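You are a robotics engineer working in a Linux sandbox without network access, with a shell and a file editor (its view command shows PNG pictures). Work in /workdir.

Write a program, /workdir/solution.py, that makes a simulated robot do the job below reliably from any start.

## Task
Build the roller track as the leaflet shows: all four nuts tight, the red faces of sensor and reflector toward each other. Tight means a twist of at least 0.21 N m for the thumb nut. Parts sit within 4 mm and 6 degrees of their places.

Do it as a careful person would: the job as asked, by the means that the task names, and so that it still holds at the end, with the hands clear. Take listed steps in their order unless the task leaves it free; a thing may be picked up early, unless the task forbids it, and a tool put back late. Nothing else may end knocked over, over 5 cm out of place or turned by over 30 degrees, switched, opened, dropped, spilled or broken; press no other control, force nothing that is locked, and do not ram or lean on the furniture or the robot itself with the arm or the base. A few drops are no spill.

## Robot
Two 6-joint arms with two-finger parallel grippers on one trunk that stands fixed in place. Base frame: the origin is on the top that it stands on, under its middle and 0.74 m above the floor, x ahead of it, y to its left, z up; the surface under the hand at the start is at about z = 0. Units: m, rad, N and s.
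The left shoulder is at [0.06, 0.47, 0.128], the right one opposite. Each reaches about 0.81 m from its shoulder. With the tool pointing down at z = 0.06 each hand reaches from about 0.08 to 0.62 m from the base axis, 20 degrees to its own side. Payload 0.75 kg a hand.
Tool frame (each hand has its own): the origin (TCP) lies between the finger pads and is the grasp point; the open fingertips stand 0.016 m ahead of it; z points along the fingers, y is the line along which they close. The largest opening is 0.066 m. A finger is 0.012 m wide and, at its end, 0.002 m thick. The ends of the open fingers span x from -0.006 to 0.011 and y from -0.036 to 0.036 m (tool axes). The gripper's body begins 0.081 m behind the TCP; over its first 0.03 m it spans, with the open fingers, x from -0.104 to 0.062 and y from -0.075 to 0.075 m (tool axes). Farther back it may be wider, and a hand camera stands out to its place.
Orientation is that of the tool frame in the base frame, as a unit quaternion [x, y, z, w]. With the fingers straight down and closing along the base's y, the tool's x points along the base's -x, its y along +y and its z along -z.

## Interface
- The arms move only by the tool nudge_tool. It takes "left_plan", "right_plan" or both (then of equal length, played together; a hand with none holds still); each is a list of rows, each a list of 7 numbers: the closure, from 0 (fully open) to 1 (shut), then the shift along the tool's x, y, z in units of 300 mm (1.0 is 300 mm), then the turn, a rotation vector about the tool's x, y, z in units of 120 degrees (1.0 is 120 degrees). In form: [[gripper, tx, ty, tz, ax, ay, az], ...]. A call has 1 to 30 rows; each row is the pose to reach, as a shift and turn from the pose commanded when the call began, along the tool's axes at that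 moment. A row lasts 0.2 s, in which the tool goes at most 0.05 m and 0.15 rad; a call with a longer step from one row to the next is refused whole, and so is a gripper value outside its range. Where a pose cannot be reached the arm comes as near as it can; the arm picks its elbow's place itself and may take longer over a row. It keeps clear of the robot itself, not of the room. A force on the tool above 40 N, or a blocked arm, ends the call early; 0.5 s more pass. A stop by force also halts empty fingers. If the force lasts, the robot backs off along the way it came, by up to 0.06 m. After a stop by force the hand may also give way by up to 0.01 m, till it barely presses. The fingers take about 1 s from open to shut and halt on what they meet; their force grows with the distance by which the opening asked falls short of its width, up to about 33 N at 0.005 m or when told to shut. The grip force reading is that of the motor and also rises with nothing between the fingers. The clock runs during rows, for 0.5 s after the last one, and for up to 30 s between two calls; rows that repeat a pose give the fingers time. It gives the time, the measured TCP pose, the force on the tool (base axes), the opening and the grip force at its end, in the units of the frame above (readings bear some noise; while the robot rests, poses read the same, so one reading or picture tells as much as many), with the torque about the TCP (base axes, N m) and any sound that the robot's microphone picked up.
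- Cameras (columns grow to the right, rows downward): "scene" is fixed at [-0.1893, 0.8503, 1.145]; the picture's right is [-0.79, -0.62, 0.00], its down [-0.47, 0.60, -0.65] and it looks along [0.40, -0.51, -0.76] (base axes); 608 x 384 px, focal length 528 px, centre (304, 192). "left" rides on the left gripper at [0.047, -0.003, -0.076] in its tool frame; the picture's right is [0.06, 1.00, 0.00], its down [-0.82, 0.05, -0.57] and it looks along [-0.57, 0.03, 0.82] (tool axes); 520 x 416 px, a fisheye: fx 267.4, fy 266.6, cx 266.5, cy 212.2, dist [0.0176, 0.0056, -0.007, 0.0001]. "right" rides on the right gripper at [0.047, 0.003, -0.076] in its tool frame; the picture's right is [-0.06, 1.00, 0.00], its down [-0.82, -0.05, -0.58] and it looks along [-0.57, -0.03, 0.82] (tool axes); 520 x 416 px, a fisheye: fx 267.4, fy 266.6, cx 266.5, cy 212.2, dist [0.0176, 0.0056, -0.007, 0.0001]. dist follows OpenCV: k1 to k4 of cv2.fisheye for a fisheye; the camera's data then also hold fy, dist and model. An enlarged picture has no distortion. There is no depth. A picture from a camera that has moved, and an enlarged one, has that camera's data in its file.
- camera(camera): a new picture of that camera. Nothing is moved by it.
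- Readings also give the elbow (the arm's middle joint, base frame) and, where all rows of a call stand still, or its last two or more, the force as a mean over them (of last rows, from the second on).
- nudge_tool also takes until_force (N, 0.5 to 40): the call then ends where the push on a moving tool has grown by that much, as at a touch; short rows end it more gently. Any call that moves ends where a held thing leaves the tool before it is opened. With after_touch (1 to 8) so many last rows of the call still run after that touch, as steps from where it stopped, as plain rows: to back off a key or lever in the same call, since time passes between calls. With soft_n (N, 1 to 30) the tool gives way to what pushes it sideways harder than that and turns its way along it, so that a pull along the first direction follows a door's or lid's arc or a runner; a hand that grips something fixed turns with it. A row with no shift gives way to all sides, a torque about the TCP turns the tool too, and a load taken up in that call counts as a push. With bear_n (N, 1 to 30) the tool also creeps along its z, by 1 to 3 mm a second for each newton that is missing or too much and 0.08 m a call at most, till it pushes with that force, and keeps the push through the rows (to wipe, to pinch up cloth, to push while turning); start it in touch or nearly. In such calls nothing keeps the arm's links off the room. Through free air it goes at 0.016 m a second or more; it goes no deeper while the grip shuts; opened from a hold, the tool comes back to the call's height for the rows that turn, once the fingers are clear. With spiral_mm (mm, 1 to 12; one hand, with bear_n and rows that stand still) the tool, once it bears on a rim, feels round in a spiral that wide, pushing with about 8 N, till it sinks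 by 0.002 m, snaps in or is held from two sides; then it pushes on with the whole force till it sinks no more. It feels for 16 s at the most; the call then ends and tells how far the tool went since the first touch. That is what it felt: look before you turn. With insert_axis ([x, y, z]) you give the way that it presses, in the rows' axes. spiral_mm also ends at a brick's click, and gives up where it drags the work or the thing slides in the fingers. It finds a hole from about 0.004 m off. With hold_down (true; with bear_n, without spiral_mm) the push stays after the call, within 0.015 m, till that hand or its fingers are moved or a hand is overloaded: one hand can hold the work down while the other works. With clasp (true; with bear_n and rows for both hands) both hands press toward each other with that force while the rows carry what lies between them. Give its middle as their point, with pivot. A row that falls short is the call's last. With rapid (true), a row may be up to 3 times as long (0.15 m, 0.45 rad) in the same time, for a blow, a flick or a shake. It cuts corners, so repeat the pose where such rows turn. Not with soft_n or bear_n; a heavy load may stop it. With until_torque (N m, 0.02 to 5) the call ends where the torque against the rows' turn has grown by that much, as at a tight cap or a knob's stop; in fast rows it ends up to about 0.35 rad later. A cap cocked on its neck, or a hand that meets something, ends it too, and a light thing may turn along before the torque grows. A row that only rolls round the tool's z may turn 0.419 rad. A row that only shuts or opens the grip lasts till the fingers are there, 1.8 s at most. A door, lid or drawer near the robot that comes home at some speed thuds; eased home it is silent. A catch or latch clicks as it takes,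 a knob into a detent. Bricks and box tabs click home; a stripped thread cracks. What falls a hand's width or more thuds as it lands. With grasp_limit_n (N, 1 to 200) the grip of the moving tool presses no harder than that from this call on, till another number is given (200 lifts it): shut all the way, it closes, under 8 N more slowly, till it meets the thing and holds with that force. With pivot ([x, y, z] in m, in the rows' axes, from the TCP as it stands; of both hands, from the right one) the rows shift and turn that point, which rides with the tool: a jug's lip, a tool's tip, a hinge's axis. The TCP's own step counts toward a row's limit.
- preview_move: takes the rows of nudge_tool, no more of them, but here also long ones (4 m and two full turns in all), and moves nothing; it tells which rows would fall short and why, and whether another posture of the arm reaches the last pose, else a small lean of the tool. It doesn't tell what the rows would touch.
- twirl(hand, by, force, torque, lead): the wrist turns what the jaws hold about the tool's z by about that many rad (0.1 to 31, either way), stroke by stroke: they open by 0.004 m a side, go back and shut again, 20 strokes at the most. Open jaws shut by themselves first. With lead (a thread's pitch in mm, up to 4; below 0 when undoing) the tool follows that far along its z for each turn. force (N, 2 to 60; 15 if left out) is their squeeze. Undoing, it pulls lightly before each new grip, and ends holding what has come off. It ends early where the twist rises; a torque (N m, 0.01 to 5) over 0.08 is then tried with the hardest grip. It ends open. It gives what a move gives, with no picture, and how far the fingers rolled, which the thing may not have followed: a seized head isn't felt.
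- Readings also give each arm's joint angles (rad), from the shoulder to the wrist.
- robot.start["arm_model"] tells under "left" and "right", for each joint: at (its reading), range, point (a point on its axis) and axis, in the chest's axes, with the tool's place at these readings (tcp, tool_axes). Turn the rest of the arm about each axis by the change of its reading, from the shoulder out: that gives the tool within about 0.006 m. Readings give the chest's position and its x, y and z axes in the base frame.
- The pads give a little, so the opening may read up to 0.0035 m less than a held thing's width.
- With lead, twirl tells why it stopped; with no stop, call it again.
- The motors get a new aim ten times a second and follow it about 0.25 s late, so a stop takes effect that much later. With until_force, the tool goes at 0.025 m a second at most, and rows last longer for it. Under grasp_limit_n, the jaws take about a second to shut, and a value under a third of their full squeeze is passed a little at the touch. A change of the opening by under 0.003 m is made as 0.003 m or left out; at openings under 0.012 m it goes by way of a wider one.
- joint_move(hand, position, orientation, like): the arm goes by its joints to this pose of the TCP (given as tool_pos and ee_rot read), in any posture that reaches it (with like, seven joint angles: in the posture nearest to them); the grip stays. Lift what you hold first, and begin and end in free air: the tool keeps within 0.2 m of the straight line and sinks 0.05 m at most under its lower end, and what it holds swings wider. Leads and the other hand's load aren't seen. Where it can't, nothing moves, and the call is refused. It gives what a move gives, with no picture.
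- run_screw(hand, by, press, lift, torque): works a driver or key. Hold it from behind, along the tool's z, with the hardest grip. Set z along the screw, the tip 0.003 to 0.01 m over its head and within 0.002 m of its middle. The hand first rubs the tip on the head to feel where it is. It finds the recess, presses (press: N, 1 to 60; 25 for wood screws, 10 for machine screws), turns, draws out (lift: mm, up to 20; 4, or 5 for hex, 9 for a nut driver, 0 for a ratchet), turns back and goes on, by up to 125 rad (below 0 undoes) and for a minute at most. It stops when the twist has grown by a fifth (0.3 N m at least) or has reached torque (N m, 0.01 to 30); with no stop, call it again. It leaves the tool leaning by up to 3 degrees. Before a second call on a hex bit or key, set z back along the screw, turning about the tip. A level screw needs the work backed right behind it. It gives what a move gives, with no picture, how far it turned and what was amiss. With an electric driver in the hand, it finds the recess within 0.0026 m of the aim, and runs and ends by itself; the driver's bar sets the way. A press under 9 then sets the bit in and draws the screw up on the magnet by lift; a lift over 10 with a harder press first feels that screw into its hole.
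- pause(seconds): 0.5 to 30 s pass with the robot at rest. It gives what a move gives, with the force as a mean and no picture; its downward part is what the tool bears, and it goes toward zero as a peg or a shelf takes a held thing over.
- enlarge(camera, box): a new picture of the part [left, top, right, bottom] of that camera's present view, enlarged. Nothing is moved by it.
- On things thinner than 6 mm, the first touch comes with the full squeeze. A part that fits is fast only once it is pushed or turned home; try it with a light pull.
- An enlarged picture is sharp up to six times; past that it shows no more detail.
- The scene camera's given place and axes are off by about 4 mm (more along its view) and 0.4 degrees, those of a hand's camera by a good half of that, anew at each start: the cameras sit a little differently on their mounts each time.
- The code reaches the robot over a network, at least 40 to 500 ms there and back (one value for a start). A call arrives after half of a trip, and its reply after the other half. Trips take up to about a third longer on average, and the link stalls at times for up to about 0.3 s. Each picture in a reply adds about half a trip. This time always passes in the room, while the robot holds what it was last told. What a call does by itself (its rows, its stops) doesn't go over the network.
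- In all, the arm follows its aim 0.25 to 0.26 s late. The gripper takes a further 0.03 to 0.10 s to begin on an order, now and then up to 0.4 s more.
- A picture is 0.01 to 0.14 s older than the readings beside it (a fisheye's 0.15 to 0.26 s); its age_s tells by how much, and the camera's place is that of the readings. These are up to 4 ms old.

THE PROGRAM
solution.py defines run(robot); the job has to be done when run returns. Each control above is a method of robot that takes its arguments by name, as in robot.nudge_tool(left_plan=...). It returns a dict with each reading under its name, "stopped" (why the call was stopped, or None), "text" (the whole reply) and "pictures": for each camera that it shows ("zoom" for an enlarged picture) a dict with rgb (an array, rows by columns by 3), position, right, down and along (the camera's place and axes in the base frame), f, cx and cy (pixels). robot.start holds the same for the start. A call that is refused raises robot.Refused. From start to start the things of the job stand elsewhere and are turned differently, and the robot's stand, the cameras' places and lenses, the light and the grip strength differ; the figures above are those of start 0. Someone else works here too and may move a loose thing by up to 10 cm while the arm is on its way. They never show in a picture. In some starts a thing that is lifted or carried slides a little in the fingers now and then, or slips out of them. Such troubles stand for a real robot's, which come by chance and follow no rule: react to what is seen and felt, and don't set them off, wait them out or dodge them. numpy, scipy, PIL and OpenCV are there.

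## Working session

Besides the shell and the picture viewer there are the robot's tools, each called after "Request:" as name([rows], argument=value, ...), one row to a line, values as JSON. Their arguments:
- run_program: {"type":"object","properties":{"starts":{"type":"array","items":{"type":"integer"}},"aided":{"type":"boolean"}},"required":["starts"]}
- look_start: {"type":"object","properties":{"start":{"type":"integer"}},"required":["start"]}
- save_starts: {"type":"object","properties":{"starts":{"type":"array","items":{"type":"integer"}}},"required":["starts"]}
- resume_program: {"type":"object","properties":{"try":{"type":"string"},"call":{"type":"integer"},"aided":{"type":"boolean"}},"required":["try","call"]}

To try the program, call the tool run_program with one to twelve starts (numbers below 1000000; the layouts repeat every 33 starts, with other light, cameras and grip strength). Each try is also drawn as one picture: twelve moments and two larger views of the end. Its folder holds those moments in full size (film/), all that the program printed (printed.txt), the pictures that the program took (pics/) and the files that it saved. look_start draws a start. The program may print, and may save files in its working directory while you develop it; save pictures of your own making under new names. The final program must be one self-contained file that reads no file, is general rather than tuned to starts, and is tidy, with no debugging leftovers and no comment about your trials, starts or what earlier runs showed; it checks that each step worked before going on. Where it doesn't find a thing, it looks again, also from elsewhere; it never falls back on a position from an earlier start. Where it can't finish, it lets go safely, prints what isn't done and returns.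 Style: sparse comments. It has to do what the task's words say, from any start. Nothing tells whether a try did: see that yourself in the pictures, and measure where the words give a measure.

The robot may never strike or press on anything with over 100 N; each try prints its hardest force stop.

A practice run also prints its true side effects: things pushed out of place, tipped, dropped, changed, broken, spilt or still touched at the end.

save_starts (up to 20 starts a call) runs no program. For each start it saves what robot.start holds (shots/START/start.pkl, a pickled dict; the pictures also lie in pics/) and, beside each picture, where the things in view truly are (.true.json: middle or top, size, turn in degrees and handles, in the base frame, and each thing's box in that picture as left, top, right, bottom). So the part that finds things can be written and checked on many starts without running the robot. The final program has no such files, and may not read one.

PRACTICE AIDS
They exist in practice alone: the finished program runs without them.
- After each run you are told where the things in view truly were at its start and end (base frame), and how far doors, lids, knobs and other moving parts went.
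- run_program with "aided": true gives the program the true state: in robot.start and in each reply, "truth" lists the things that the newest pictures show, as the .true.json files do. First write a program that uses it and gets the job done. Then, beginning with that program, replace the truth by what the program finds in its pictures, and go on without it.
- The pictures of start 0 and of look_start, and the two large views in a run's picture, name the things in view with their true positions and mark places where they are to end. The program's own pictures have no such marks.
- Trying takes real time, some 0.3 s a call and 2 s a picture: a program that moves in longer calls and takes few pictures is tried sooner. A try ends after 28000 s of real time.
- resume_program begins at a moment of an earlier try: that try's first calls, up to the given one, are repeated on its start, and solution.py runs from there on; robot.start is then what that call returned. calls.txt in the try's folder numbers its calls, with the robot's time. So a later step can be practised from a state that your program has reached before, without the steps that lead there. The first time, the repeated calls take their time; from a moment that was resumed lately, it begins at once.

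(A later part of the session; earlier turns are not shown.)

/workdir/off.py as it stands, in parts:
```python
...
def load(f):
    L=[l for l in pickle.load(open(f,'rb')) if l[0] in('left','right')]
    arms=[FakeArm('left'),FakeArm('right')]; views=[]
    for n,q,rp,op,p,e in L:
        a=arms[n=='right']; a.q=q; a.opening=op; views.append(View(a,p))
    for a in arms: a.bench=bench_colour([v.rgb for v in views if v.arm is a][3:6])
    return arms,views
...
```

```bash
cd /workdir && cat src/a_base.py
```

```text
"""Builds the roller track: the arms calibrate themselves on the base plate, find the parts and fit them in order."""
import itertools

import cv2
import numpy as np
from scipy.spatial.transform import Rotation

PI = np.pi
UP = np.array([0.0, 0.0, 1.0])


class Failed(Exception):
    """A step that could not be done."""


# ---------------------------------------------------------------- geometry

def pose(p=(0, 0, 0), R=None):
    T = np.eye(4)
    T[:3, 3] = p
    if R is not None:
        T[:3, :3] = R
    return T


def shift(x=0.0, y=0.0, z=0.0):
    return pose((x, y, z))


def rot_x(a):
    c, s = np.cos(a), np.sin(a)
    return np.array([[1, 0, 0, 0], [0, c, -s, 0], [0, s, c, 0], [0, 0, 0, 1.0]])


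def rot_y(a):
    c, s = np.cos(a), np.sin(a)
    return np.array([[c, 0, s, 0], [0, 1, 0, 0], [-s, 0, c, 0], [0, 0, 0, 1.0]])


def rot_z(a):
    c, s = np.cos(a), np.sin(a)
    return np.array([[c, -s, 0, 0], [s, c, 0, 0], [0, 0, 1, 0], [0, 0, 0, 1.0]])


def planar(x, y, z, yaw):
    return shift(x, y, z) @ rot_z(yaw)


def inv(T):
    R = T[:3, :3].T
    return pose(-R @ T[:3, 3], R)


def apply(T, P):
    return np.asarray(P) @ T[:3, :3].T + T[:3, 3]


def exp6(v):
    return pose(v[:3], cv2.Rodrigues(np.array(v[3:6], float))[0])


def log6(T):
    return np.r_[T[:3, 3], Rotation.from_matrix(T[:3, :3]).as_rotvec()]


def blend(A, B, t):
    return A @ exp6(log6(inv(A) @ B) * t)


def yaw_of(T):
    return np.arctan2(T[1, 0], T[0, 0])


def wrap(a, period=2 * PI):
    return (a + period / 2) % period - period / 2


def norm(v):
    return np.linalg.norm(v, axis=-1)


def unit(v):
    return v / (norm(v)[..., None] + 1e-12)


DOWN = rot_y(PI)

# -------------------------------------------------------------- kinematics

UPPER, CRANK, FORE, HAND = 0.3, 0.05955, 0.3, 0.1998
Q_LOW = np.array([-3.0, -1.7, 0.36, -2.0, 0.15, -2.98])
Q_HIGH = np.array([3.0, 1.2, 2.95, 2.0, 2.14, 2.98])


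def shoulder(side):
    return np.array([0.06, 0.47 * side, 0.128])


def forward(side, q):
    T = pose(shoulder(side)) @ rot_z(-side * q[0]) @ rot_y(q[1]) @ shift(CRANK, 0, UPPER) @ rot_y(q[2])
    return T @ shift(z=FORE) @ rot_z(-side * q[3]) @ rot_y(q[4]) @ rot_z(-side * q[5]) @ shift(z=HAND)


def inverse(side, T):
    w = T[:3, 3] - T[:3, 2] * HAND - shoulder(side)
    heading, r = np.arctan2(w[1], w[0]), np.hypot(w[0], w[1])
    upper, crank = np.hypot(UPPER, CRANK), np.arctan2(CRANK, UPPER)
    c = (w @ w - upper ** 2 - FORE ** 2) / (2 * upper * FORE)
    if abs(c) > 1:
        return None
    bend = np.arccos(c)
    q1 = np.arctan2(r, w[2]) - np.arctan2(FORE * np.sin(bend), upper + FORE * c) - crank
    M = (rot_z(heading) @ rot_y(q1 + bend + crank)).T @ pose(R=T[:3, :3])
    return np.array([-side * heading, q1, bend + crank, -side * np.arctan2(M[1, 2], M[0, 2]),
                     np.arccos(np.clip(M[2, 2], -1, 1)), -side * np.arctan2(M[2, 1], -M[2, 0])])


def jacobian(f, x, step=1e-5):
    y = f(x)
    return np.array([(f(x + step * e) - y) / step for e in np.eye(len(x))]).T


def friction(q):
    """Middle and half width of the band in which a joint's command may lie while the joint rests."""
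    lever = CRANK * np.cos(q[1]) + UPPER * np.sin(q[1]) + FORE * np.sin(q[1] + q[2]) + 0.06 * np.sin(q[1] + q[2] + q[4])
    return (np.array([0, 0.002 - 0.04 * lever, -0.009, 0, 0, 0]),
            np.array([0.003, 0.001 + 0.027 * lever, 0.007, 0.0025, 0.004, 0.003]))


class Arm:
    """One arm. Its poses are true poses: the readings corrected by the calibrated joint offsets."""

    def __init__(self, robot, name):
        self.robot, self.name = robot, name
        self.side = 1 if name == "left" else -1
        self.offsets = np.zeros(6)
        self.mount = np.zeros(6)
        self.closure = 0.0
        self.held = None
        self.read(robot.start)
        self.command = self.q + friction(self.q)[0]

    def read(self, reply):
        self.read_pose = pose(reply[self.name + "_tool_pos"], Rotation.from_quat(reply[self.name + "_ee_rot"]).as_matrix())
        q = np.delete(reply[self.name + "_joint angles"], 2)
        error = lambda x: log6(inv(self.read_pose) @ forward(self.side, x)) * [1, 1, 1, 0.15, 0.15, 0.15]
        J = jacobian(error, q)
        self.q = q - np.linalg.solve(J.T @ J + 0.002 * np.eye(6), J.T @ error(q))
        self.opening = reply[self.name + "_opening"]
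        self.force = np.array(reply[self.name + "_contact_force"])

    @property
    def tool(self):
        return forward(self.side, self.q + self.offsets)

    def solve(self, T, margin=0.0):
        q = inverse(self.side, T)
        if q is None:
            return None
        q = q - self.offsets
        return q if np.all(q > Q_LOW + margin) and np.all(q < Q_HIGH - margin) else None

    def send(self, commands, closures=None, **options):
        """Plays joint commands as rows; steps too long for a row are divided."""
        closures = [self.closure] * len(commands) if closures is None else closures
        rows, last = [], self.command
        for q, closure in zip(commands, closures):
            q = np.clip(q, Q_LOW - 0.05, Q_HIGH + 0.04)
            step = log6(inv(forward(self.side, last)) @ forward(self.side, q))
            n = int(max(norm(step[:3]) / 0.046, norm(step[3:]) / 0.138)) + 1
            rows += [(last + (q - last) * (i + 1) / n, closure) for i in range(n)]
            last = q
        for k in range(0, len(rows), 30):
            start = inv(forward(self.side, self.command))
            plan = [[float(c), *(log6(start @ forward(self.side, q)) / ([0.3] * 3 + [2 * PI / 3] * 3)).tolist()]
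                    for q, c in rows[k:k + 30]]
            reply = self.robot.nudge_tool(**{self.name + "_plan": plan}, **options)
            self.command, self.closure = rows[k:k + 30][-1]
            self.read(reply)
            if reply["stopped"]:
                self.command = self.q + friction(self.q)[0]
                return reply["stopped"]
        return None

    def follow(self, path, closure=None, free=True, rest=1):
        """Runs through joint targets, leading each joint by its friction. With free, nothing is expected to be touched."""
        middle, band = friction(self.q)
        lead = np.clip((self.command - self.q - middle) / band, -1, 1)
        commands, last, before = [], self.q, self.q
        for q in path:
            turned = np.abs(q - last) > 0.0007
            lead = np.where(turned, np.sign(q - last), lead)
            last = np.where(turned, q, last)
            middle, band = friction(q)
            commands.append(last + middle + lead * band)
        commands += commands[-1:] * rest
        stopped = self.send(commands, None if closure is None else [closure] * len(commands))
        if free and not stopped:
            middle, band = friction(self.q)
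            moved = np.abs(self.q - before) > 0.002
            slack = np.clip((self.command - self.q - middle) / band, -1, 1)
            self.command = self.q + middle + band * np.where(moved, lead, slack)
        return stopped

    def line(self, T, step=0.03, start=None):
        """Joint targets along the straight way to T, easing in and out."""
        start = self.tool if start is None else start
        way = log6(inv(start) @ T)
        n = int(max(norm(way[:3]) / step, norm(way[3:]) / 0.09) * 1.3) + 1
        path = [inverse(self.side, blend(start, T, ease((i + 1) / n))) for i in range(n)]
        if any(q is None for q in path):
            raise Failed("a pose is out of the %s arm's reach" % self.name)
        return [q - self.offsets for q in path]

    def sweep(self, q0, q1):
        """Joint targets from q0 to q1, evenly in the joints."""
        poses = [forward(self.side, q0 + (q1 - q0) * t) for t in np.linspace(0, 1, 5)]
        steps = np.array([log6(inv(a) @ b) for a, b in zip(poses, poses[1:])])
        n = int(4 * max(norm(steps[:, :3]).max() / 0.04, norm(steps[:, 3:]).max() / 0.125) * 1.25) + 1
        return [q0 + (q1 - q0) * ease((i + 1) / n) for i in range(n)]

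    def settle(self, T, tolerance=0.0008, tries=4):
        """Corrects the pose in free air until the readings agree with T."""
        for _ in range(tries):
            error = log6(inv(T) @ self.tool)
            if norm(error[:3] * [1, 1, 0.4]) < tolerance and norm(error[3:] * [0.4, 0.4, 1]) < tolerance * 8:
                break
            short = self.line(T)[-1] - self.q
            middle, band = friction(self.q)
            gap = self.command - self.q - middle
            slack = np.maximum(band * [0.5, 0.7, 0.5, 0.3, 0.3, 0.3] - np.sign(short) * gap, 0)
            change = 0.8 * short + np.sign(short) * slack * (np.abs(short) > 0.0012)
            self.send([self.command + change * k for k in (0.6, 0.9, 1)])
            self.anchor()

    def anchor(self):
        """In free air the command lies within the friction band: this keeps its estimate from drifting."""
        middle, band = friction(self.q)
        self.command = self.q + middle + np.clip(self.command - self.q - middle, -band, band)


def ease(t):
    """Progress that speeds up in the first fifth of the time and slows down in the last."""
    if t < 0.2:
        return t * t / 0.32
    return 1 - (1 - t) ** 2 / 0.32 if t > 0.8 else (t - 0.1) / 0.8
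```

```bash
cd /workdir && cat src/b_vision.py src/c_calib.py
```

```text
# ------------------------------------------------------------------ vision

def ramp(v, low, high):
    return np.clip((v - low) / (high - low), 0, 1)


def bench_colour(pictures):
    """The colour of the green bench top in a camera; all other colours are judged against it."""
    c = np.concatenate([cv2.blur(p[:200, 60:-60].astype(np.float32), (5, 5))[::3, ::3].reshape(-1, 3) for p in pictures]) + 2
    red, blue = np.log(c[:, 0] / c[:, 1]), np.log(c[:, 2] / c[:, 1])
    green = -(red + blue) / 2
    plain = (np.abs(red - blue) < 0.35) & (green < 0.42) & (c[:, 1] > 0.55 * np.percentile(c[:, 1], 85))
    pick = plain & (np.abs(green - np.percentile(green[plain], 75)) < 0.03)
    return np.median(c[pick], axis=0)


def tones(c):
    """Redness, blueness and lightness of colours that are given relative to the bench top."""
    c = np.log(c + 0.04)
    return c[..., 0] - c[..., 1], c[..., 2] - c[..., 1], c.mean(-1)


def colour(kind, c):
    r, b, light = tones(c)
    if kind == "bench":
        return ramp(np.hypot(r, b), 0.17, 0.07) * ramp(light, -1.0, -0.6)
    if kind == "plate":
        return ramp(b - 0.3 * r, 0.04, 0.14) * ramp(light, -0.1, -0.35) * ramp(r - b, 0.0, -0.06) * ramp(b, 0.65, 0.5)
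    if kind == "pale":
        return ramp(r + b, 0.1, 0.22) * ramp(np.abs(r - b), 0.3, 0.2) * ramp(light, -0.7, -0.2) * ramp(r, 0.5, 0.38)
    if kind == "yellow":
        return ramp(b, -0.2, -0.4) * ramp(r, 0.5, 0.4) * ramp(r, 0.0, 0.08)
    if kind == "orange":
        return ramp(r, 0.4, 0.55) * ramp(b, -0.1, -0.25)
    if kind == "red":
        return ramp(r, 0.5, 0.75) * ramp(b, -0.25, -0.1)
    if kind == "blue":
        return ramp(b - r, 0.35, 0.6)
    if kind == "black":
        return ramp(light, -0.6, -0.95) * ramp(r + b, 0.05, 0.18) * ramp(np.abs(r - b), 0.25, 0.15)
    return np.ones(c.shape[:-1], np.float32)


class View:
    """A picture of a hand camera. Its pose follows the arm's calibration."""

    def __init__(self, arm, picture):
        self.arm, self.q, self.opening = arm, arm.q, arm.opening
        self.rgb = picture["rgb"]
        self.image = cv2.GaussianBlur(self.rgb.astype(np.float32), (0, 0), 0.7)
        self.focal = np.array([picture["f"], picture.get("fy", picture["f"])])
        self.centre = np.array([picture["cx"], picture["cy"]]) - 0.5
        self.dist = picture.get("dist")
        axes = Rotation.from_matrix(np.array([picture[k] for k in ("right", "down", "along")]).T).as_matrix()
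        self.on_tool = inv(forward(arm.side, arm.q)) @ pose(picture["position"], axes)
        self.update()
        self.free = np.full(self.rgb.shape[:2], 255, np.uint8)
        v, u = np.mgrid[:self.rgb.shape[0], :self.rgb.shape[1]]
        self.free[np.hypot(u - self.centre[0], v - self.centre[1]) > 1.0 * self.focal[0]] = 0
        for finger in fingers(self.opening):
            self.cover(apply(self.tool, finger))

    def placed(self, offsets, mount):
        return forward(self.arm.side, self.q + offsets) @ self.on_tool @ exp6(mount)

    def update(self):
        self.tool = forward(self.arm.side, self.q + self.arm.offsets)
        self.T = self.placed(self.arm.offsets, self.arm.mount)

    def project(self, P):
        Q = (P - self.T[:3, 3]) @ self.T[:3, :3]
        r = np.hypot(Q[..., 0], Q[..., 1]) + 1e-9
        t = np.minimum(np.arctan2(r, Q[..., 2]), 1.5)
        k, t2 = self.dist, t * t
        scale = t * (1 + t2 * (k[0] + t2 * (k[1] + t2 * (k[2] + t2 * k[3])))) / r
        return Q[..., :2] * scale[..., None] * self.focal + self.centre

    def cover(self, outline, margin=3):
        """Marks a closed outline in space as hiding what lies behind it."""
        dense = np.concatenate([np.linspace(a, b, 8) for a, b in zip(outline, np.roll(outline, -1, 0))])
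        pixels = [np.round(self.project(dense)).astype(np.int32)]
        cv2.fillPoly(self.free, pixels, 0)
        cv2.polylines(self.free, pixels, True, 0, 2 * margin)

    def lookup(self, image, uv):
        flat = uv.reshape(-1, 2).astype(np.float32)
        count = len(flat)
        grid = np.pad(flat, ((0, -count % 256 or 256 * (count == 0)), (0, 0))).reshape(-1, 256, 2)
        values = cv2.remap(image, grid, None, cv2.INTER_LINEAR)
        return values.reshape(-1, *image.shape[2:])[:count].reshape(*uv.shape[:-1], *image.shape[2:])

    def colours(self, uv):
        return self.lookup(self.image, uv) / self.arm.bench

    def sees(self, uv):
        return self.lookup(self.free, uv) > 250


def fingers(opening):
    """Outlines of the fingers in the tool frame, as the hand's camera sees them."""
    shape = np.array([[-0.006, 0, 0.016], [0.008, 0, 0.016], [0.008, 0.004, 0.016], [0.014, 0.02, -0.022],
                      [0.016, 0.032, -0.04], [0.016, 0.06, -0.07], [-0.02, 0.03, -0.08], [-0.016, 0, -0.07]])
    return [(shape + [0, opening / 2, 0]) * [1, s, 1] for s in (1, -1)]


class Edges:
    """Points on the edges of a thing, with their directions and the colours to be seen inside and outside."""

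    def __init__(self):
        self.parts = []

    def add(self, points, along, outward, inside, outside="any"):
        points = np.atleast_2d(points)
        self.parts.append((points, np.broadcast_to(along, points.shape), np.broadcast_to(outward, points.shape), inside, outside))

    def line(self, a, b, outward, inside, outside="any", step=0.004):
        a, b = np.asarray(a, float), np.asarray(b, float)
        n = max(1, int(norm(b - a) / step))
        self.add(a + (b - a) * ((np.arange(n) + 0.5) / n)[:, None], unit(b - a), outward, inside, outside)

    def polygon(self, corners, z, inside, outside="any", step=0.004):
        corners = np.c_[corners, np.full(len(corners), z)]
        for a, b in zip(corners, np.roll(corners, -1, 0)):
            self.line(a, b, np.cross(unit(b - a), UP), inside, outside, step)

    def box(self, eye, low, high, inside, outside="any", step=0.004):
        """The silhouette of a box as seen from eye."""
        ends = np.array([low, high], float)
        for i, j, k in ((0, 1, 2), (1, 2, 0), (2, 0, 1)):
            for m, n in itertools.product((0, 1), repeat=2):
                if ((eye[j] - ends[m, j]) * (2 * m - 1) > 0) != ((eye[k] - ends[n, k]) * (2 * n - 1) > 0):
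                    line, outward = ends.copy(), np.zeros(3)
                    line[:, j], line[:, k] = ends[m, j], ends[n, k]
                    outward[j], outward[k] = 2 * m - 1, 2 * n - 1
                    self.line(line[0], line[1], outward, inside, outside, step)

    def arrays(self):
        points, along, outward = (np.concatenate([p[i] for p in self.parts]) for i in range(3))
        cues = np.concatenate([[p[3] + " " + p[4]] * len(p[0]) for p in self.parts])
        return points, along, outward, cues


def hidden(eye, points, boxes):
    """Which points lie behind one of the boxes (pose, low corner, high corner), seen from eye."""
    behind = np.zeros(len(points), bool)
    for T, low, high in boxes:
        back = inv(T)
        start = apply(back, eye)
        way = apply(back, points) - start
        way[np.abs(way) < 1e-9] = 1e-9
        a, b = (low - start) / way, (high - start) / way
        enter, leave = np.minimum(a, b).max(1), np.maximum(a, b).min(1)
        behind |= (enter < leave) & (enter > 0) & (enter < 0.995)
    return behind


def trace(view, edges, T, reach, boxes=()):
    """Searches across each visible model edge. Gives points, pixels found, normals and their quality."""
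    points, along, outward, cues = edges(apply(inv(T), view.T[:3, 3])).arrays()
    uv = view.project(apply(T, points))
    keep = view.sees(uv)
    keep[keep] = ~hidden(view.T[:3, 3], apply(T, points[keep]), boxes)
    points, along, outward, cues, uv = points[keep], along[keep], outward[keep], cues[keep], uv[keep]
    tangent = unit(view.project(apply(T, points + along * 1e-4)) - uv)
    normal = tangent[:, ::-1] * [1, -1]
    normal *= np.where(((view.project(apply(T, points + outward * 1e-4)) - uv) * normal).sum(1) < 0, -1, 1)[:, None]
    step, pad = 0.5, 5
    s = np.arange(-int(reach / step) - pad, int(reach / step) + pad + 1) * step
    line = uv[:, None] + s[:, None] * normal[:, None]
    c = sum(view.colours(line + k * tangent[:, None]) for k in (-1.2, 0, 1.2)) / 3
    change = norm(c[:, pad + 2:2 - pad] - c[:, pad - 2:-2 - pad])
    fits = np.zeros_like(change)
    for cue in np.unique(cues):
        inside, outside = cue.split()
        rows = cues == cue
        inner, outer = c[rows, :-2 * pad], c[rows, 2 * pad:]
        if inside == "light":
            fits[rows] = ramp(tones(inner)[2] - tones(outer)[2], 0.05, 0.25)
        elif inside == "dark":
            fits[rows] = ramp(tones(outer)[2] - tones(inner)[2], 0.05, 0.25)
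        elif inside == "any":
            fits[rows] = ramp(norm(inner - outer) / norm(inner + outer + 0.1), 0.03, 0.1)
        else:
            fits[rows] = np.maximum(colour(inside, inner) - 0.8 * colour(inside, outer), 0)
        fits[rows] *= colour(outside, outer)
    peak = np.zeros_like(change, bool)
    peak[:, 1:-1] = (change[:, 1:-1] >= change[:, :-2]) & (change[:, 1:-1] > change[:, 2:])
    s, line = s[pad:-pad], line[:, pad:-pad]
    quality = fits * peak * view.sees(line) * ramp(change, 0.02, 0.08)
    best = np.clip((quality * np.sqrt(change) * np.exp(-0.7 * (s / reach) ** 2)).argmax(1), 1, len(s) - 2)
    i = np.arange(len(best))
    a, b, d = change[i, best - 1], change[i, best], change[i, best + 1]
    found = s[best] + step * np.clip((a - d) / (2 * np.minimum(a - 2 * b + d, -1e-6)), -1, 1)
    return points, uv + found[:, None] * normal, normal, quality[i, best]


class Fit:
    """The pose that brings a model's edges onto those in the views, starting from a guess with covariance."""

    def __init__(self, views, edges, guess, covariance, reaches=(7, 4, 2.5), boxes=()):
        prior = np.linalg.inv(covariance)
        T = guess
        for reach in reaches:
            found = [(view, *trace(view, edges, T, reach, boxes)) for view in views]
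            for _ in range(3):
                misses, rows, qualities = [], [], []
                for view, points, pixels, normal, quality in found:
                    at = [(view.project(apply(T, points + d)) * normal).sum(1) for d in np.r_[[[0, 0, 0]], np.eye(3) * 1e-5]]
                    slope = (np.array(at[1:]) - at[0]).T / 1e-5
                    misses.append(at[0] - (pixels * normal).sum(1))
                    rows.append(np.c_[slope, np.cross(points, slope)])
                    qualities.append(quality)
                miss, J, quality = np.concatenate(misses), np.concatenate(rows), np.concatenate(qualities)
                weight = quality / (1 + (miss / (0.3 * reach)) ** 2) ** 2 / (0.6 + 0.25 * reach) ** 2
                self.information, self.pull = J.T @ (J * weight[:, None]), J.T @ (miss * weight)
                step = -np.linalg.solve(self.information + prior, self.pull + prior @ log6(inv(guess) @ T))
                self.pull = self.pull + self.information @ step
                T = T @ exp6(step)
        self.T = T
        self.seen = len(miss)
        self.points = np.concatenate([f[1] for f in found])
        self.agree = quality * ramp(np.abs(miss), 2.0, 1.0)
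        self.support = self.agree.sum()
        self.score = self.support / max(self.seen, 1)
        self.covariance = np.linalg.inv(self.information + prior)


def spread(*sigmas):
    return np.diag(np.square(sigmas))


class Grid:
    """A raster over the bench; rows run along x and columns along y."""

    def __init__(self, low, high, cell):
        self.low, self.cell = np.array(low), cell
        x, y = np.meshgrid(np.arange(low[0], high[0], cell), np.arange(low[1], high[1], cell), indexing="ij")
        self.xy = np.stack([x, y], -1)

    def at(self, z):
        return np.concatenate([self.xy, np.full(self.xy.shape[:2] + (1,), z)], -1)

    def paint(self, view, z):
        """The view's colours on the level z, and how well it sees each cell."""
        points = self.at(z)
        uv = view.project(points)
        ray = view.T[:3, 3] - points
        steep = ray[..., 2] / norm(ray)
        return view.colours(uv), (view.sees(uv) * ramp(steep, 0.4, 0.9) * (0.3 / norm(ray))).astype(np.float32)

    def stencil(self, rectangles, yaw):
        """A kernel that takes the weighted means over rectangles (x0, x1, y0, y1, weight) turned by yaw."""
        n = int(max(np.hypot(max(map(abs, r[:2])), max(map(abs, r[2:4]))) for r in rectangles) / self.cell) + 2
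        i, j = np.mgrid[-n:n + 1, -n:n + 1] * self.cell
        x, y = i * np.cos(yaw) + j * np.sin(yaw), j * np.cos(yaw) - i * np.sin(yaw)
        kernel = np.zeros(x.shape)
        for x0, x1, y0, y1, weight in rectangles:
            area = np.clip(np.minimum(x - x0, x1 - x) / self.cell + 0.5, 0, 1) * np.clip(np.minimum(y - y0, y1 - y) / self.cell + 0.5, 0, 1)
            kernel += weight * area / area.sum()
        return kernel.astype(np.float32)

    def match(self, image, rectangles, yaw):
        return cv2.filter2D(image.astype(np.float32), -1, self.stencil(rectangles, yaw), borderType=cv2.BORDER_CONSTANT)

    def peaks(self, scores, yaws, count, least, apart):
        """The best (score, x, y, yaw) in a stack of score maps, one for each yaw."""
        scores = np.array(scores)
        best, which = scores.max(0), scores.argmax(0)
        found = []
        while len(found) < count:
            at = np.unravel_index(best.argmax(), best.shape)
            if best[at] < least:
                break
            yaw = yaws[which[at]]
            found.append((float(best[at]), *self.xy[at], yaw))
            d = self.xy - self.xy[at]
            best[(np.abs(d @ [np.cos(yaw), np.sin(yaw)]) < apart[0]) & (np.abs(d @ [-np.sin(yaw), np.cos(yaw)]) < apart[1])] = -9
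        return found


# ------------------------------------------- the base plate and calibration
# Plate frame: origin amid the four studs at bench level, x along the flow, y toward the sensor's side.

PLATE_TOP, STUD_TOP = 0.012, 0.080
PLATE_LOW, PLATE_HIGH = np.array([-0.15, -0.105, 0.0]), np.array([0.225, 0.105, PLATE_TOP])
STUDS = [(x, y) for y in (0.088, -0.088) for x in (-0.125, 0.125)]
LETTERING = [np.array(outline) / 1000 for outline in (
    [(-64.2, 9.2), (-77.5, 9.2), (-77.5, -8.8), (-73.6, -8.8), (-73.6, -2.1), (-64.3, -2.1), (-64.3, 0.8), (-73.6, 0.8), (-73.6, 6.3), (-64.2, 6.3)],
    [(-61.3, 9.2), (-61.3, -8.8), (-47.8, -8.8), (-47.8, -5.8), (-57.5, -5.8), (-57.5, 9.2)],
    [(-36.6 + 9.3 * np.cos(a), 0.1 + 9.5 * np.sin(a)) for a in np.arange(14) * PI / 7],
    [(-36.6 + 5.4 * np.cos(a), 0.2 - 6.4 * np.sin(a)) for a in np.arange(10) * PI / 5],
    [(-26.2, 9.2), (-21.4, -8.8), (-17, -8.8), (-13.8, 4.6), (-10.6, -8.8), (-6, -8.8), (-1.3, 9.2), (-5.2, 9.2), (-8.2, -4.2), (-11.4, 9.2), (-15.8, 9.2), (-19.2, -4.6), (-22.2, 9.2)],
    [(80, 0), (47.8, 16), (47.8, 4), (7.8, 4), (7.8, -4), (47.8, -4), (47.8, -16)])]


def plate_edges(eye):
    edges = Edges()
    for outline in LETTERING:
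        edges.polygon(outline, PLATE_TOP, "light", step=0.005)
    corners = np.array([(-0.1497, -0.1047), (0.2247, -0.1047), (0.2247, 0.1047), (-0.1497, 0.1047)])
    for a, b in zip(corners, np.roll(corners, -1, 0)):
        outward = np.cross(np.r_[unit(b - a), 0], UP)
        z = 0.0006 if (eye[:2] - a) @ outward[:2] > 0 else PLATE_TOP - 0.0005
        edges.line([*a, z], [*b, z], outward, "dark", "bench", step=0.005)
    return edges


def plate_candidates(view, covariance_xy=None, around=None):
    """Rough poses of the plate in a view whose own pose is still uncertain."""
    grid = Grid((0.08, -0.62), (0.62, 0.42), 0.004)
    c, weight = grid.paint(view, PLATE_TOP)
    seen = weight > 0
    plate, bench, pale = (colour(kind, c) * seen for kind in ("plate", "bench", "pale"))
    body = [(-0.14, 0.215, -0.095, 0.095, 1.0), (-0.14, 0.215, 0.11, 0.14, -0.2), (-0.14, 0.215, -0.14, -0.11, -0.2),
            (-0.185, -0.155, -0.1, 0.1, -0.2), (0.23, 0.26, -0.1, 0.1, -0.1)]
    mark = [(-0.078, 0.075, -0.009, 0.009, 0.5), (-0.078, 0.075, 0.018, 0.03, -0.25), (-0.078, 0.075, -0.03, -0.018, -0.25)]
    yaws = -PI / 2 + np.radians(np.arange(-15, 16, 3))
    scores = [grid.match(plate - bench, body, a) + grid.match(pale, mark, a) for a in yaws]
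    return [planar(x, y, 0, yaw) for _, x, y, yaw in grid.peaks(scores, yaws, 3, 0.1, (0.02, 0.02))]


class Calibration:
    """Estimates the plate's pose and both arms' joint offsets and camera mounts from views of the plate."""

    ARM_SIGMA = [0.008, 0.008, 0.01, 0.06, 0.06, 0.03, 0.003, 0.003, 0.003, 0.006, 0.006, 0.006]
    JOINT_NOISE = 0.0012

    def __init__(self, arms):
        self.arms = arms
        self.records = []
        self.centre = np.r_[0.34, 0.0, -PI / 2, np.zeros(24)]
        self.sigma = np.r_[0.3, 0.5, 0.3, self.ARM_SIGMA, self.ARM_SIGMA]
        self.x = self.centre.copy()
        self.covariance = spread(*self.sigma)

    @property
    def plate(self):
        return planar(self.x[0], self.x[1], 0, self.x[2])

    def expected(self, view, x):
        """The plate's pose in the view's camera frame."""
        own = x[3:].reshape(2, 12)[self.arms.index(view.arm)]
        return inv(view.placed(own[:6], own[6:])) @ planar(x[0], x[1], 0, x[2])

    def slopes(self, view):
        back = inv(self.expected(view, self.x))
        J = jacobian(lambda x: log6(back @ self.expected(view, x)), self.x)
        joints = J[:, 3 + 12 * self.arms.index(view.arm):][:, :6]
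        return J, joints @ joints.T * self.JOINT_NOISE ** 2 + spread(*[0.0002] * 3, *[0.0005] * 3)

    def measure(self, view, boxes=()):
        """Fits the plate in a view, searching as widely as the calibration is still uncertain."""
        view.update()
        J, noise = self.slopes(view)
        covariance = J @ self.covariance @ J.T + noise
        doubt = np.sqrt(np.trace(covariance[:2, :2]))
        if doubt < 0.004:
            return Fit([view], plate_edges, self.plate, covariance, (7, 4, 2.5, 2), boxes), noise
        guesses = plate_candidates(view) + [self.plate]
        loose = covariance + spread(0.01, 0.01, 0.002, 0.01, 0.01, 0.03)
        fits = [Fit([view], plate_edges, T, loose, (16, 12, 9, 6, 4, 3), boxes) for T in guesses]
        near = [f for f in fits if log6(inv(self.plate) @ f.T) @ np.linalg.solve(loose, log6(inv(self.plate) @ f.T)) < 30]
        best = max(near or fits[-1:], key=lambda f: f.support)
        return Fit([view], plate_edges, best.T, loose, (4, 2.5, 2), boxes), noise

    def add(self, view, boxes=()):
        fit, noise = self.measure(view, boxes)
        if fit.support < 35 or fit.score < 0.35:
            return None
        spoil = np.linalg.inv(np.eye(6) + fit.information @ noise)
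        self.records.append((view, inv(fit.T) @ view.T, spoil @ fit.information, spoil @ fit.pull))
        self.solve()
        return fit

    def solve(self):
        for _ in range(3):
            H = np.diag(self.sigma ** -2.0)
            g = H @ (self.x - self.centre)
            for view, back, information, pull in self.records:
                miss = lambda x: log6(back @ self.expected(view, x))
                r, J = miss(self.x), jacobian(miss, self.x)
                trust = 1 / max(1.0, r @ information @ r / 15) if len(self.records) > 5 else 1.0
                H += trust * J.T @ information @ J
                g += trust * J.T @ (information @ r + pull)
            step = np.linalg.solve(H, g)
            self.x = self.x - step
            if np.abs(step).max() < 0.002:
                break
        self.covariance = np.linalg.inv(H)
        for arm, own in zip(self.arms, self.x[3:].reshape(2, 12)):
            arm.offsets, arm.mount = own[:6], own[6:]
```

```bash
cd /workdir && cat off.py exp1.py t4.py dev.py lay.py mont.py
```

```text
from lib import *
import pickle,glob,json,time
from lay import truth
np.set_printoptions(suppress=True,linewidth=190,precision=1)
class FakeArm:
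    def __init__(s,n): s.name=n; s.side=1 if n=='left' else -1; s.offsets=np.zeros(6); s.mount=np.zeros(6)
def load(f):
    L=[l for l in pickle.load(open(f,'rb')) if l[0] in('left','right')]
    arms=[FakeArm('left'),FakeArm('right')]; views=[]
    for n,q,rp,op,p,e in L:
        a=arms[n=='right']; a.q=q; a.opening=op; views.append(View(a,p))
    for a in arms: a.bench=bench_colour([v.rgb for v in views if v.arm is a][3:6])
    return arms,views
def draw(v,edges,T,im=None,col=(0,0,255),sc=1):
    if im is None:
        im=np.clip(v.rgb/v.arm.bench*[150,180,150],0,255).astype('u1')[...,::-1].copy()
        im[v.free==0]//=2
        if sc!=1: im=cv2.resize(im,None,fx=sc,fy=sc,interpolation=cv2.INTER_CUBIC)
    if edges is not None:
      for u in v.project(apply(T,edges(apply(inv(T),v.T[:3,3])).arrays()[0])): cv2.circle(im,tuple(np.int32(np.round((u+.5)*sc-.5))),0 if sc<2 else 1,col,-1)
    return im
def tile(ims,cols,f='v/a.png',sc=1):
    ims=list(ims)
    while len(ims)%cols: ims.append(ims[0]*0)
    im=np.vstack([np.hstack(ims[k:k+cols]) for k in range(0,len(ims),cols)])
    cv2.imwrite(f,im if sc==1 else cv2.resize(im,None,fx=sc,fy=sc,interpolation=cv2.INTER_AREA))
def calibrated(s,log=False):
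    arms,views=load(f'runs/011_start{s}/log.pkl'); C=Calibration(arms); txt=[]
    for i in (14,4,15,5,16,6,17,7,18,8,19,9):
        f=C.add(views[i]); txt.append('--' if f is None else f'{f.support:.0f}/{f.seen}')
    for v in views: v.update()
    if log: print(s,*txt)
    return arms,views,C
import pickle
def run(robot):
    out=[]
    arms=[Arm(robot,'left'),Arm(robot,'right')]
    def go(a,T):
        q=a.solve(T)
        if q is None: print('unreach',a.name,T[:3,3]); return False
        st=a.follow(a.sweep(a.q,q),rest=2)
        if st: print('stopped',st)
        return True
    go(arms[1],shift(.2,-.52,.3)@DOWN)
    for a in arms:
        s=a.side; y0=.42 if s==1 else .52
        for x,y,z,yaw,tilt in ((.2,y0,.3,0,0),(.37,y0,.3,0,0),(.5,y0,.31,0,5),(.42,.24,.29,0,10),(.34,.15,.26,0,0),(.2,.14,.27,0,0),(.31,.1,.2,-90,8),(.36,.09,.14,-130,0),(.27,.06,.14,-45,0),(.29,.05,.15,30,0)):
            T=planar(x,y*s,z,np.radians(yaw)*s)@DOWN@rot_y(-np.radians(tilt))
            if go(a,T):
                es=[log6(inv(T)@a.tool)]
                if yaw==30:
                    for k in range(4): a.settle(T,.0005,1); es.append(log6(inv(T)@a.tool))
                p=robot.camera(camera=a.name)['pictures'][a.name]
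                out.append((a.name,a.q,a.read_pose,a.opening,p,np.array(es)))
        if s==1: go(a,shift(.25,.5*a.side,.3)@DOWN)
    pickle.dump(out,open('log.pkl','wb'))
from off import *
ims=[];out={}
for s in (1,4,5,6,9,17,21,22,30):
    t=time.time();arms,views,C=calibrated(s,True)
    print('  ',round(time.time()-t,1),C.x[:2]*1000,round(np.degrees(C.x[2]),1),C.x[3:15]*1000,C.x[15:]*1000)
    R=np.array([log6(b@C.expected(v,C.x)) for v,b,H,p in C.records]); print('   rms',np.sqrt((R**2).mean(0))*1000,'chi',np.array([r@c[2]@r for r,c in zip(R,C.records)]))
    ims.append(draw(views[8 if s%2 else 16],plate_edges,C.plate)); out[s]=(arms,views,C)
tile(ims[:8],4)
pickle.dump(out,open('v/cal.pkl','wb'))
import json,cv2,numpy as np,glob,pickle
def loadpic(f):
    f=f[:-4] if f.endswith('.png') else f
    p=json.load(open(f+'.json'))
    for k in ('position','right','down','along','dist'):
        if k in p: p[k]=np.array(p[k])
    p['rgb']=cv2.imread(f+'.png')[...,::-1].copy()
    return p
def proj(p,P):
    Q=np.asarray(P)-p['position']; x,y,z=Q@p['right'],Q@p['down'],Q@p['along']
    if 'dist' in p:
        r=np.hypot(x,y)+1e-12; t=np.arctan2(r,z); k=p['dist']; t2=t*t
        d=t*(1+t2*(k[0]+t2*(k[1]+t2*(k[2]+t2*k[3]))))/r
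        return np.stack([p['f']*x*d+p['cx'],p['fy']*y*d+p['cy']],-1)
    return np.stack([p['f']*x/z+p['cx'],p['f']*y/z+p['cy']],-1)
def ray(p,uv):
    uv=np.asarray(uv,float)
    x=(uv[...,0]-p['cx'])/p['f']; y=(uv[...,1]-p['cy'])/p.get('fy',p['f']); z=np.ones_like(x)
    if 'dist' in p:
        d=np.hypot(x,y)+1e-12; t=d.copy(); k=p['dist']
        for _ in range(8): t2=t*t; t=d/(1+t2*(k[0]+t2*(k[1]+t2*(k[2]+t2*k[3]))))
        x,y,z=x/d*np.sin(t),y/d*np.sin(t),np.cos(t)
    return x[...,None]*p['right']+y[...,None]*p['down']+z[...,None]*p['along']
def onz(p,uv,z):
    d=ray(p,uv); return p['position']+d*((z-p['position'][2])/d[...,2])[...,None]
import json,pickle,numpy as np,cv2,glob
def truth(s):
    out=[]
    for c in ('scene','left','right'):
        for t in json.load(open(f'shots/{s}/pics/000_{c}.true.json'))['things']:
            if not any(t['name']==o['name'] and t['centre']==o['centre'] for o in out): out.append(t)
    return out
if __name__=='__main__':
  col={'slotted rail':(200,200,200),'guide strip':(0,220,220),'plain roller':(150,150,150),'brake roller':(0,120,255),'light sensor':(255,100,0),'reflector':(255,255,255),'end stop':(0,0,255),'thumb nut':(255,0,255),'roller cradle':(80,80,80)}
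  tiles=[];names=set()
  for s in range(32):
    d=pickle.load(open(f'shots/{s}/start.pkl','rb'))
    p=d['pictures']['scene']
    S=230
    W,H=int(1.9*S),int(0.9*S)
    ys=0.95-np.arange(W)/S; xs=0.8-np.arange(H)/S
    X,Y=np.meshgrid(xs,ys,indexing='ij')
    P=np.stack([X,Y,0*X+0.005],-1)-p['position']
    u=p['f']*(P@p['right'])/(P@p['along'])+p['cx']; v=p['f']*(P@p['down'])/(P@p['along'])+p['cy']
    im=cv2.remap(p['rgb'][...,::-1].copy(),u.astype('f'),v.astype('f'),cv2.INTER_LINEAR)
    T=truth(s)
    for t in T:
        names.add(t['name'])
        c=np.array(t['centre'][:2]);a=np.radians(t['yaw']);R=np.array([[np.cos(a),-np.sin(a)],[np.sin(a),np.cos(a)]])
        q=np.array([[1,1],[1,-1],[-1,-1],[-1,1]])*np.array(t['size'][:2])/2@R.T+c
        cv2.polylines(im,[np.int32(np.stack([(0.95-q[:,1])*S,(0.8-q[:,0])*S],1))],True,col.get(t['name'],(0,255,0)),1)
    for y in (.47,-.47): cv2.circle(im,(int((0.95-y)*S),int((0.8-.06)*S)),int(.58*S),(0,255,0),1)
    cv2.putText(im,f'{s} n{len(T)}',(3,14),0,0.5,(0,255,255),1)
    tiles.append(im)
    print(s,np.round(p['position'],2),d['left_tool_pos'],d['right_tool_pos'])
  print(names)
  for k in range(2):
    cv2.imwrite(f'v/lay{k}.png',np.vstack([np.hstack(tiles[16*k+4*r:16*k+4*r+4]) for r in range(4)]))
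import sys,cv2,numpy as np
# usage: mont.py out cols scale files...
out,cols,sc=sys.argv[1],int(sys.argv[2]),float(sys.argv[3])
ims=[cv2.imread(f) for f in sys.argv[4:]]
h=max(i.shape[0] for i in ims); w=max(i.shape[1] for i in ims)
rows=(len(ims)+cols-1)//cols
M=np.zeros((rows*h,cols*w,3),np.uint8)
for k,(i,f) in enumerate(zip(ims,sys.argv[4:])):
    i=i.copy()
    cv2.putText(i,f.split('/')[-1][:-4],(3,12),0,0.45,(0,255,255),1)
    M[k//cols*h:k//cols*h+i.shape[0],k%cols*w:k%cols*w+i.shape[1]]=i
cv2.imwrite(out,cv2.resize(M,None,fx=sc,fy=sc,interpolation=cv2.INTER_CUBIC if sc>1 else cv2.INTER_AREA))
```

View /workdir/start0/pics/000_scene.png

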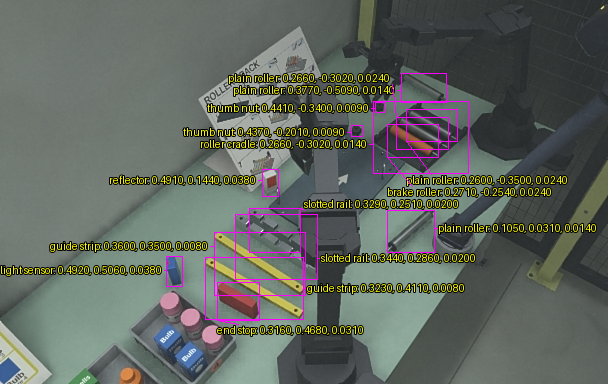

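View /workdir/v/lay0.png

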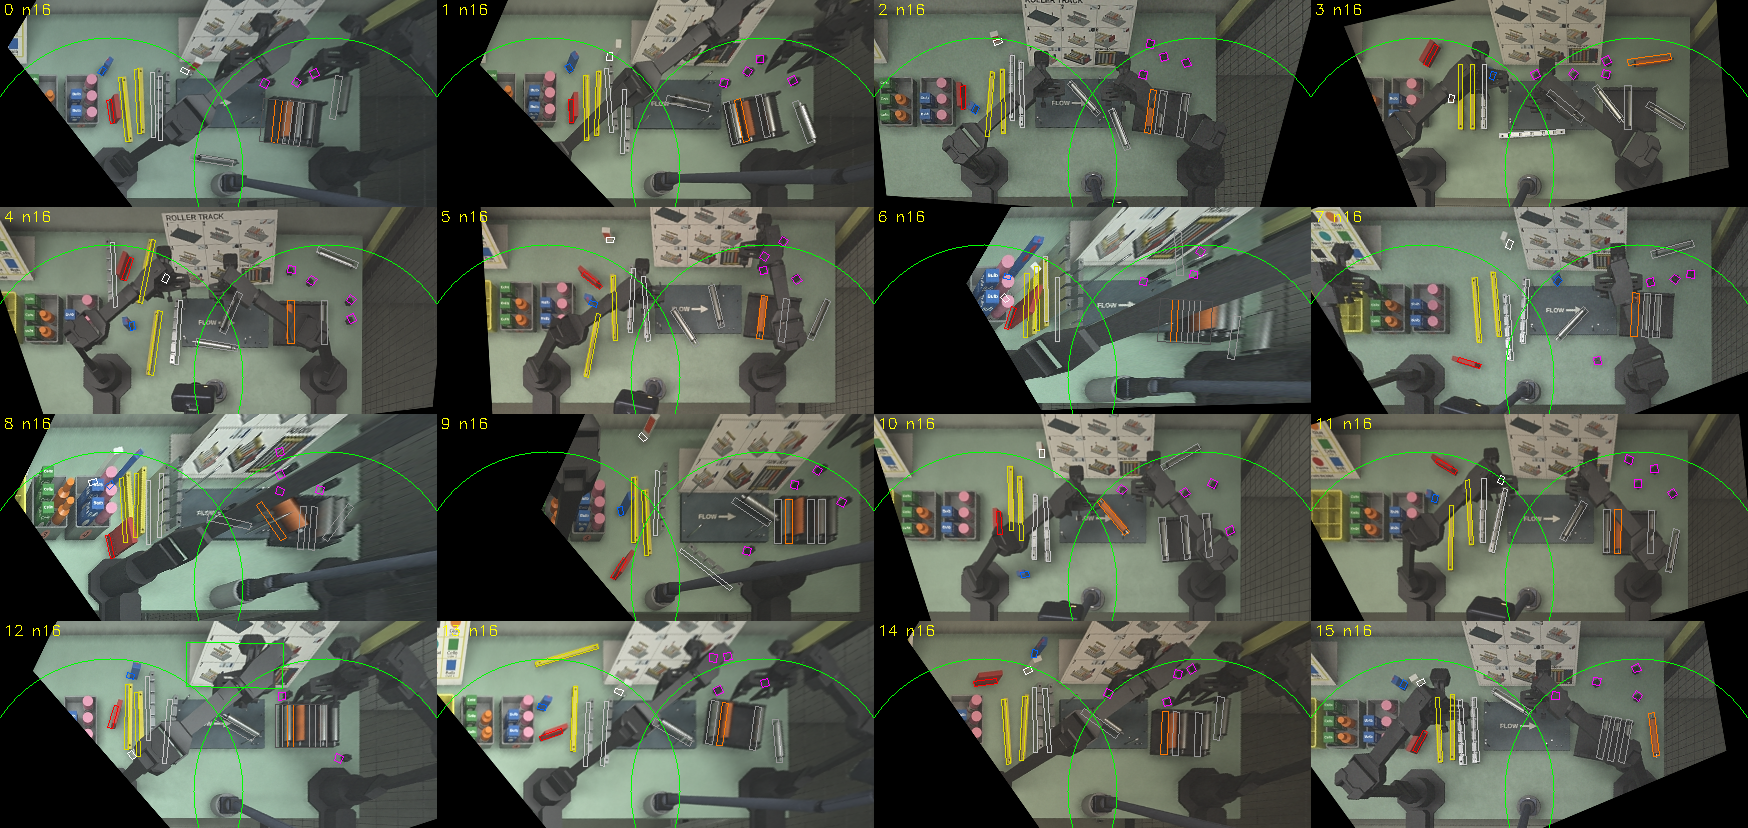

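View /workdir/v/lay1.png

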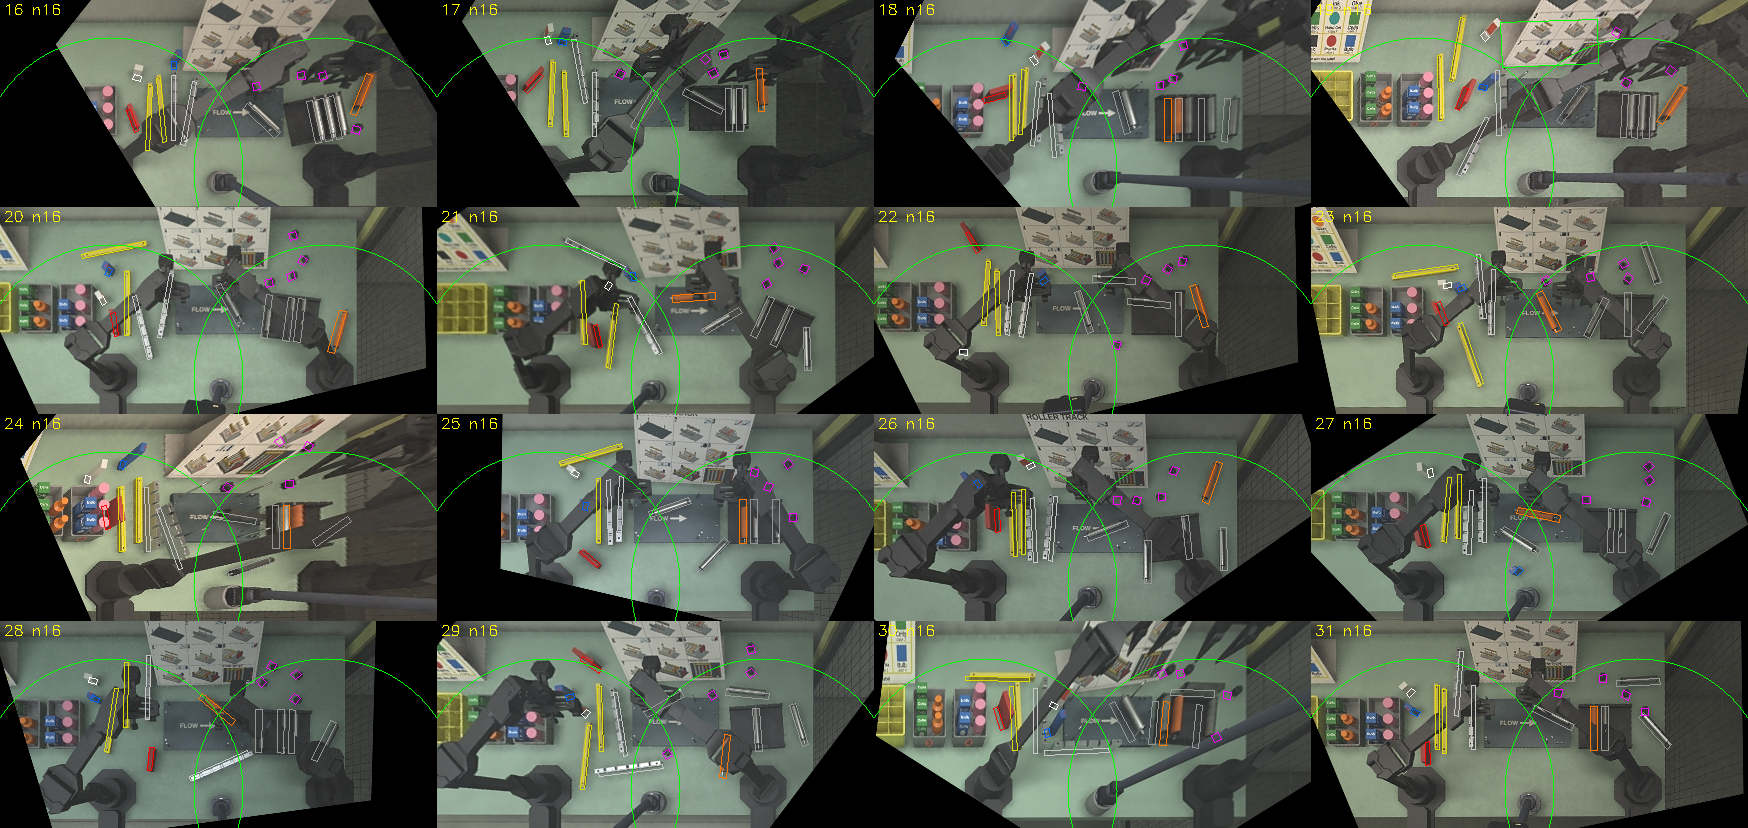

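```bash
cd /workdir && ls runs runs/011_start1 runs/011_start1/* | head -80; python3 -c "
import json
d=json.load(open('shots/0/pics/000_scene.true.json'))
print(d.keys())
for t in d['things']: print(t)
" | cut -c1-260
```

```text
runs/011_start1/calls.txt
runs/011_start1/film.png
runs/011_start1/log.pkl
runs/011_start1/printed.txt
runs/011_start1/solution.py

runs:
002_start1
004_start3
005_start3
006_start0
007_start2
007_start5
008_start3
009_start3
010_start3
011_start1
011_start17
011_start21
011_start22
011_start30
011_start4
011_start5
011_start6
011_start9

runs/011_start1:
calls.txt
film
film.png
log.pkl
pics
printed.txt
solution.py

runs/011_start1/film:
00_0s.png
01_8s.png
02_15s.png
03_23s.png
04_30s.png
05_35s.png
06_50s.png
07_55s.png
08_61s.png
09_68s.png
10_73s.png
11_77s.png

runs/011_start1/pics:
000_left.json
000_left.png
000_right.json
000_right.png
000_scene.json
000_scene.png
004_left.json
004_left.png
006_left.json
006_left.png
008_left.json
008_left.png
011_left.json
011_left.png
013_left.json
013_left.png
015_left.json
015_left.png
018_left.json
018_left.png
020_left.json
020_left.png
023_left.json
023_left.png
030_left.json
030_left.png
034_right.json
034_right.png
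036_right.json
036_right.png
dict_keys(['time_s', 'things'])
{'name': 'slotted rail', 'centre': [0.329, 0.251, 0.02], 'size': [0.28, 0.018, 0.04], 'yaw': 0.0, 'tilt': 0, 'foot_top_z': [0.0, 0.04], 'box': [249, 208, 300, 252]}
{'name': 'guide strip', 'centre': [0.36, 0.35, 0.008], 'size': [0.28, 0.018, 0.016], 'yaw': 2.0, 'tilt': 0, 'foot_top_z': [0.0, 0.016], 'box': [214, 232, 305, 295]}
{'name': 'slotted rail', 'centre': [0.344, 0.286, 0.02], 'size': [0.28, 0.018, 0.04], 'yaw': 1.0, 'tilt': 0, 'foot_top_z': [0.0, 0.04], 'box': [235, 214, 317, 279]}
{'name': 'guide strip', 'centre': [0.323, 0.411, 0.008], 'size': [0.28, 0.018, 0.016], 'yaw': 6.0, 'tilt': 0, 'foot_top_z': [0.0, 0.016], 'box': [205, 257, 303, 319]}
{'name': 'plain roller', 'centre': [0.26, -0.35, 0.024], 'size': [0.028, 0.188, 0.028], 'yaw': -96.0, 'tilt': 0, 'foot_top_z': [0.01, 0.038], 'box': [406, 109, 457, 141]}
{'name': 'plain roller', 'centre': [0.377, -0.509, 0.014], 'size': [0.028, 0.188, 0.028], 'yaw': 81.0, 'tilt': 0, 'foot_top_z': [0.0, 0.028], 'box': [401, 73, 446, 102]}
{'name': 'plain roller', 'centre': [0.105, 0.031, 0.014], 'size': [0.028, 0.188, 0.028], 'yaw': 171.0, 'tilt': 161, 'foot_top_z': [-0.004, 0.032], 'box': [387, 210, 434, 252]}
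{'name': 'brake roller', 'centre': [0.271, -0.254, 0.024], 'size': [0.028, 0.188, 0.028], 'yaw': -96.0, 'tilt': 0, 'foot_top_z': [0.01, 0.038], 'box': [387, 124, 438, 157]}
{'name': 'plain roller', 'centre': [0.266, -0.302, 0.024], 'size': [0.028, 0.188, 0.028], 'yaw': -96.0, 'tilt': 0, 'foot_top_z': [0.01, 0.038], 'box': [396, 117, 448, 149]}
{'name': 'light sensor', 'centre': [0.492, 0.506, 0.038], 'size': [0.034, 0.022, 0.075], 'yaw': 142.0, 'tilt': 0, 'foot_top_z': [0.0, 0.075], 'box': [166, 256, 182, 286]}
{'name': 'reflector', 'centre': [0.491, 0.144, 0.038], 'size': [0.034, 0.022, 0.075], 'yaw': 67.0, 'tilt': 0, 'foot_top_z': [0.0, 0.075], 'box': [262, 169, 278, 196]}
{'name': 'end stop', 'centre': [0.316, 0.468, 0.031], 'size': [0.02, 0.1, 0.062], 'yaw': 98.0, 'tilt': 0, 'foot_top_z': [0.0, 0.062], 'box': [217, 282, 259, 320]}
{'name': 'thumb nut', 'centre': [0.441, -0.34, 0.009], 'size': [0.032, 0.032, 0.018], 'yaw': -122.0, 'tilt': 0, 'foot_top_z': [0.0, 0.018], 'box': [375, 102, 384, 112]}
{'name': 'thumb nut', 'centre': [0.437, -0.201, 0.009], 'size': [0.032, 0.032, 0.018], 'yaw': 154.0, 'tilt': 0, 'foot_top_z': [0.0, 0.018], 'box': [351, 125, 362, 136]}
{'name': 'thumb nut', 'centre': [0.48, -0.417, 0.009], 'size': [0.032, 0.032, 0.018], 'yaw': 19.0, 'tilt': 0, 'foot_top_z': [0.0, 0.018]}
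{'name': 'roller cradle', 'centre': [0.266, -0.302, 0.014], 'size': [0.23, 0.19, 0.027], 'yaw': -96.0, 'tilt': 0, 'foot_top_z': [0.0, 0.027], 'box': [373, 101, 468, 173]}
```

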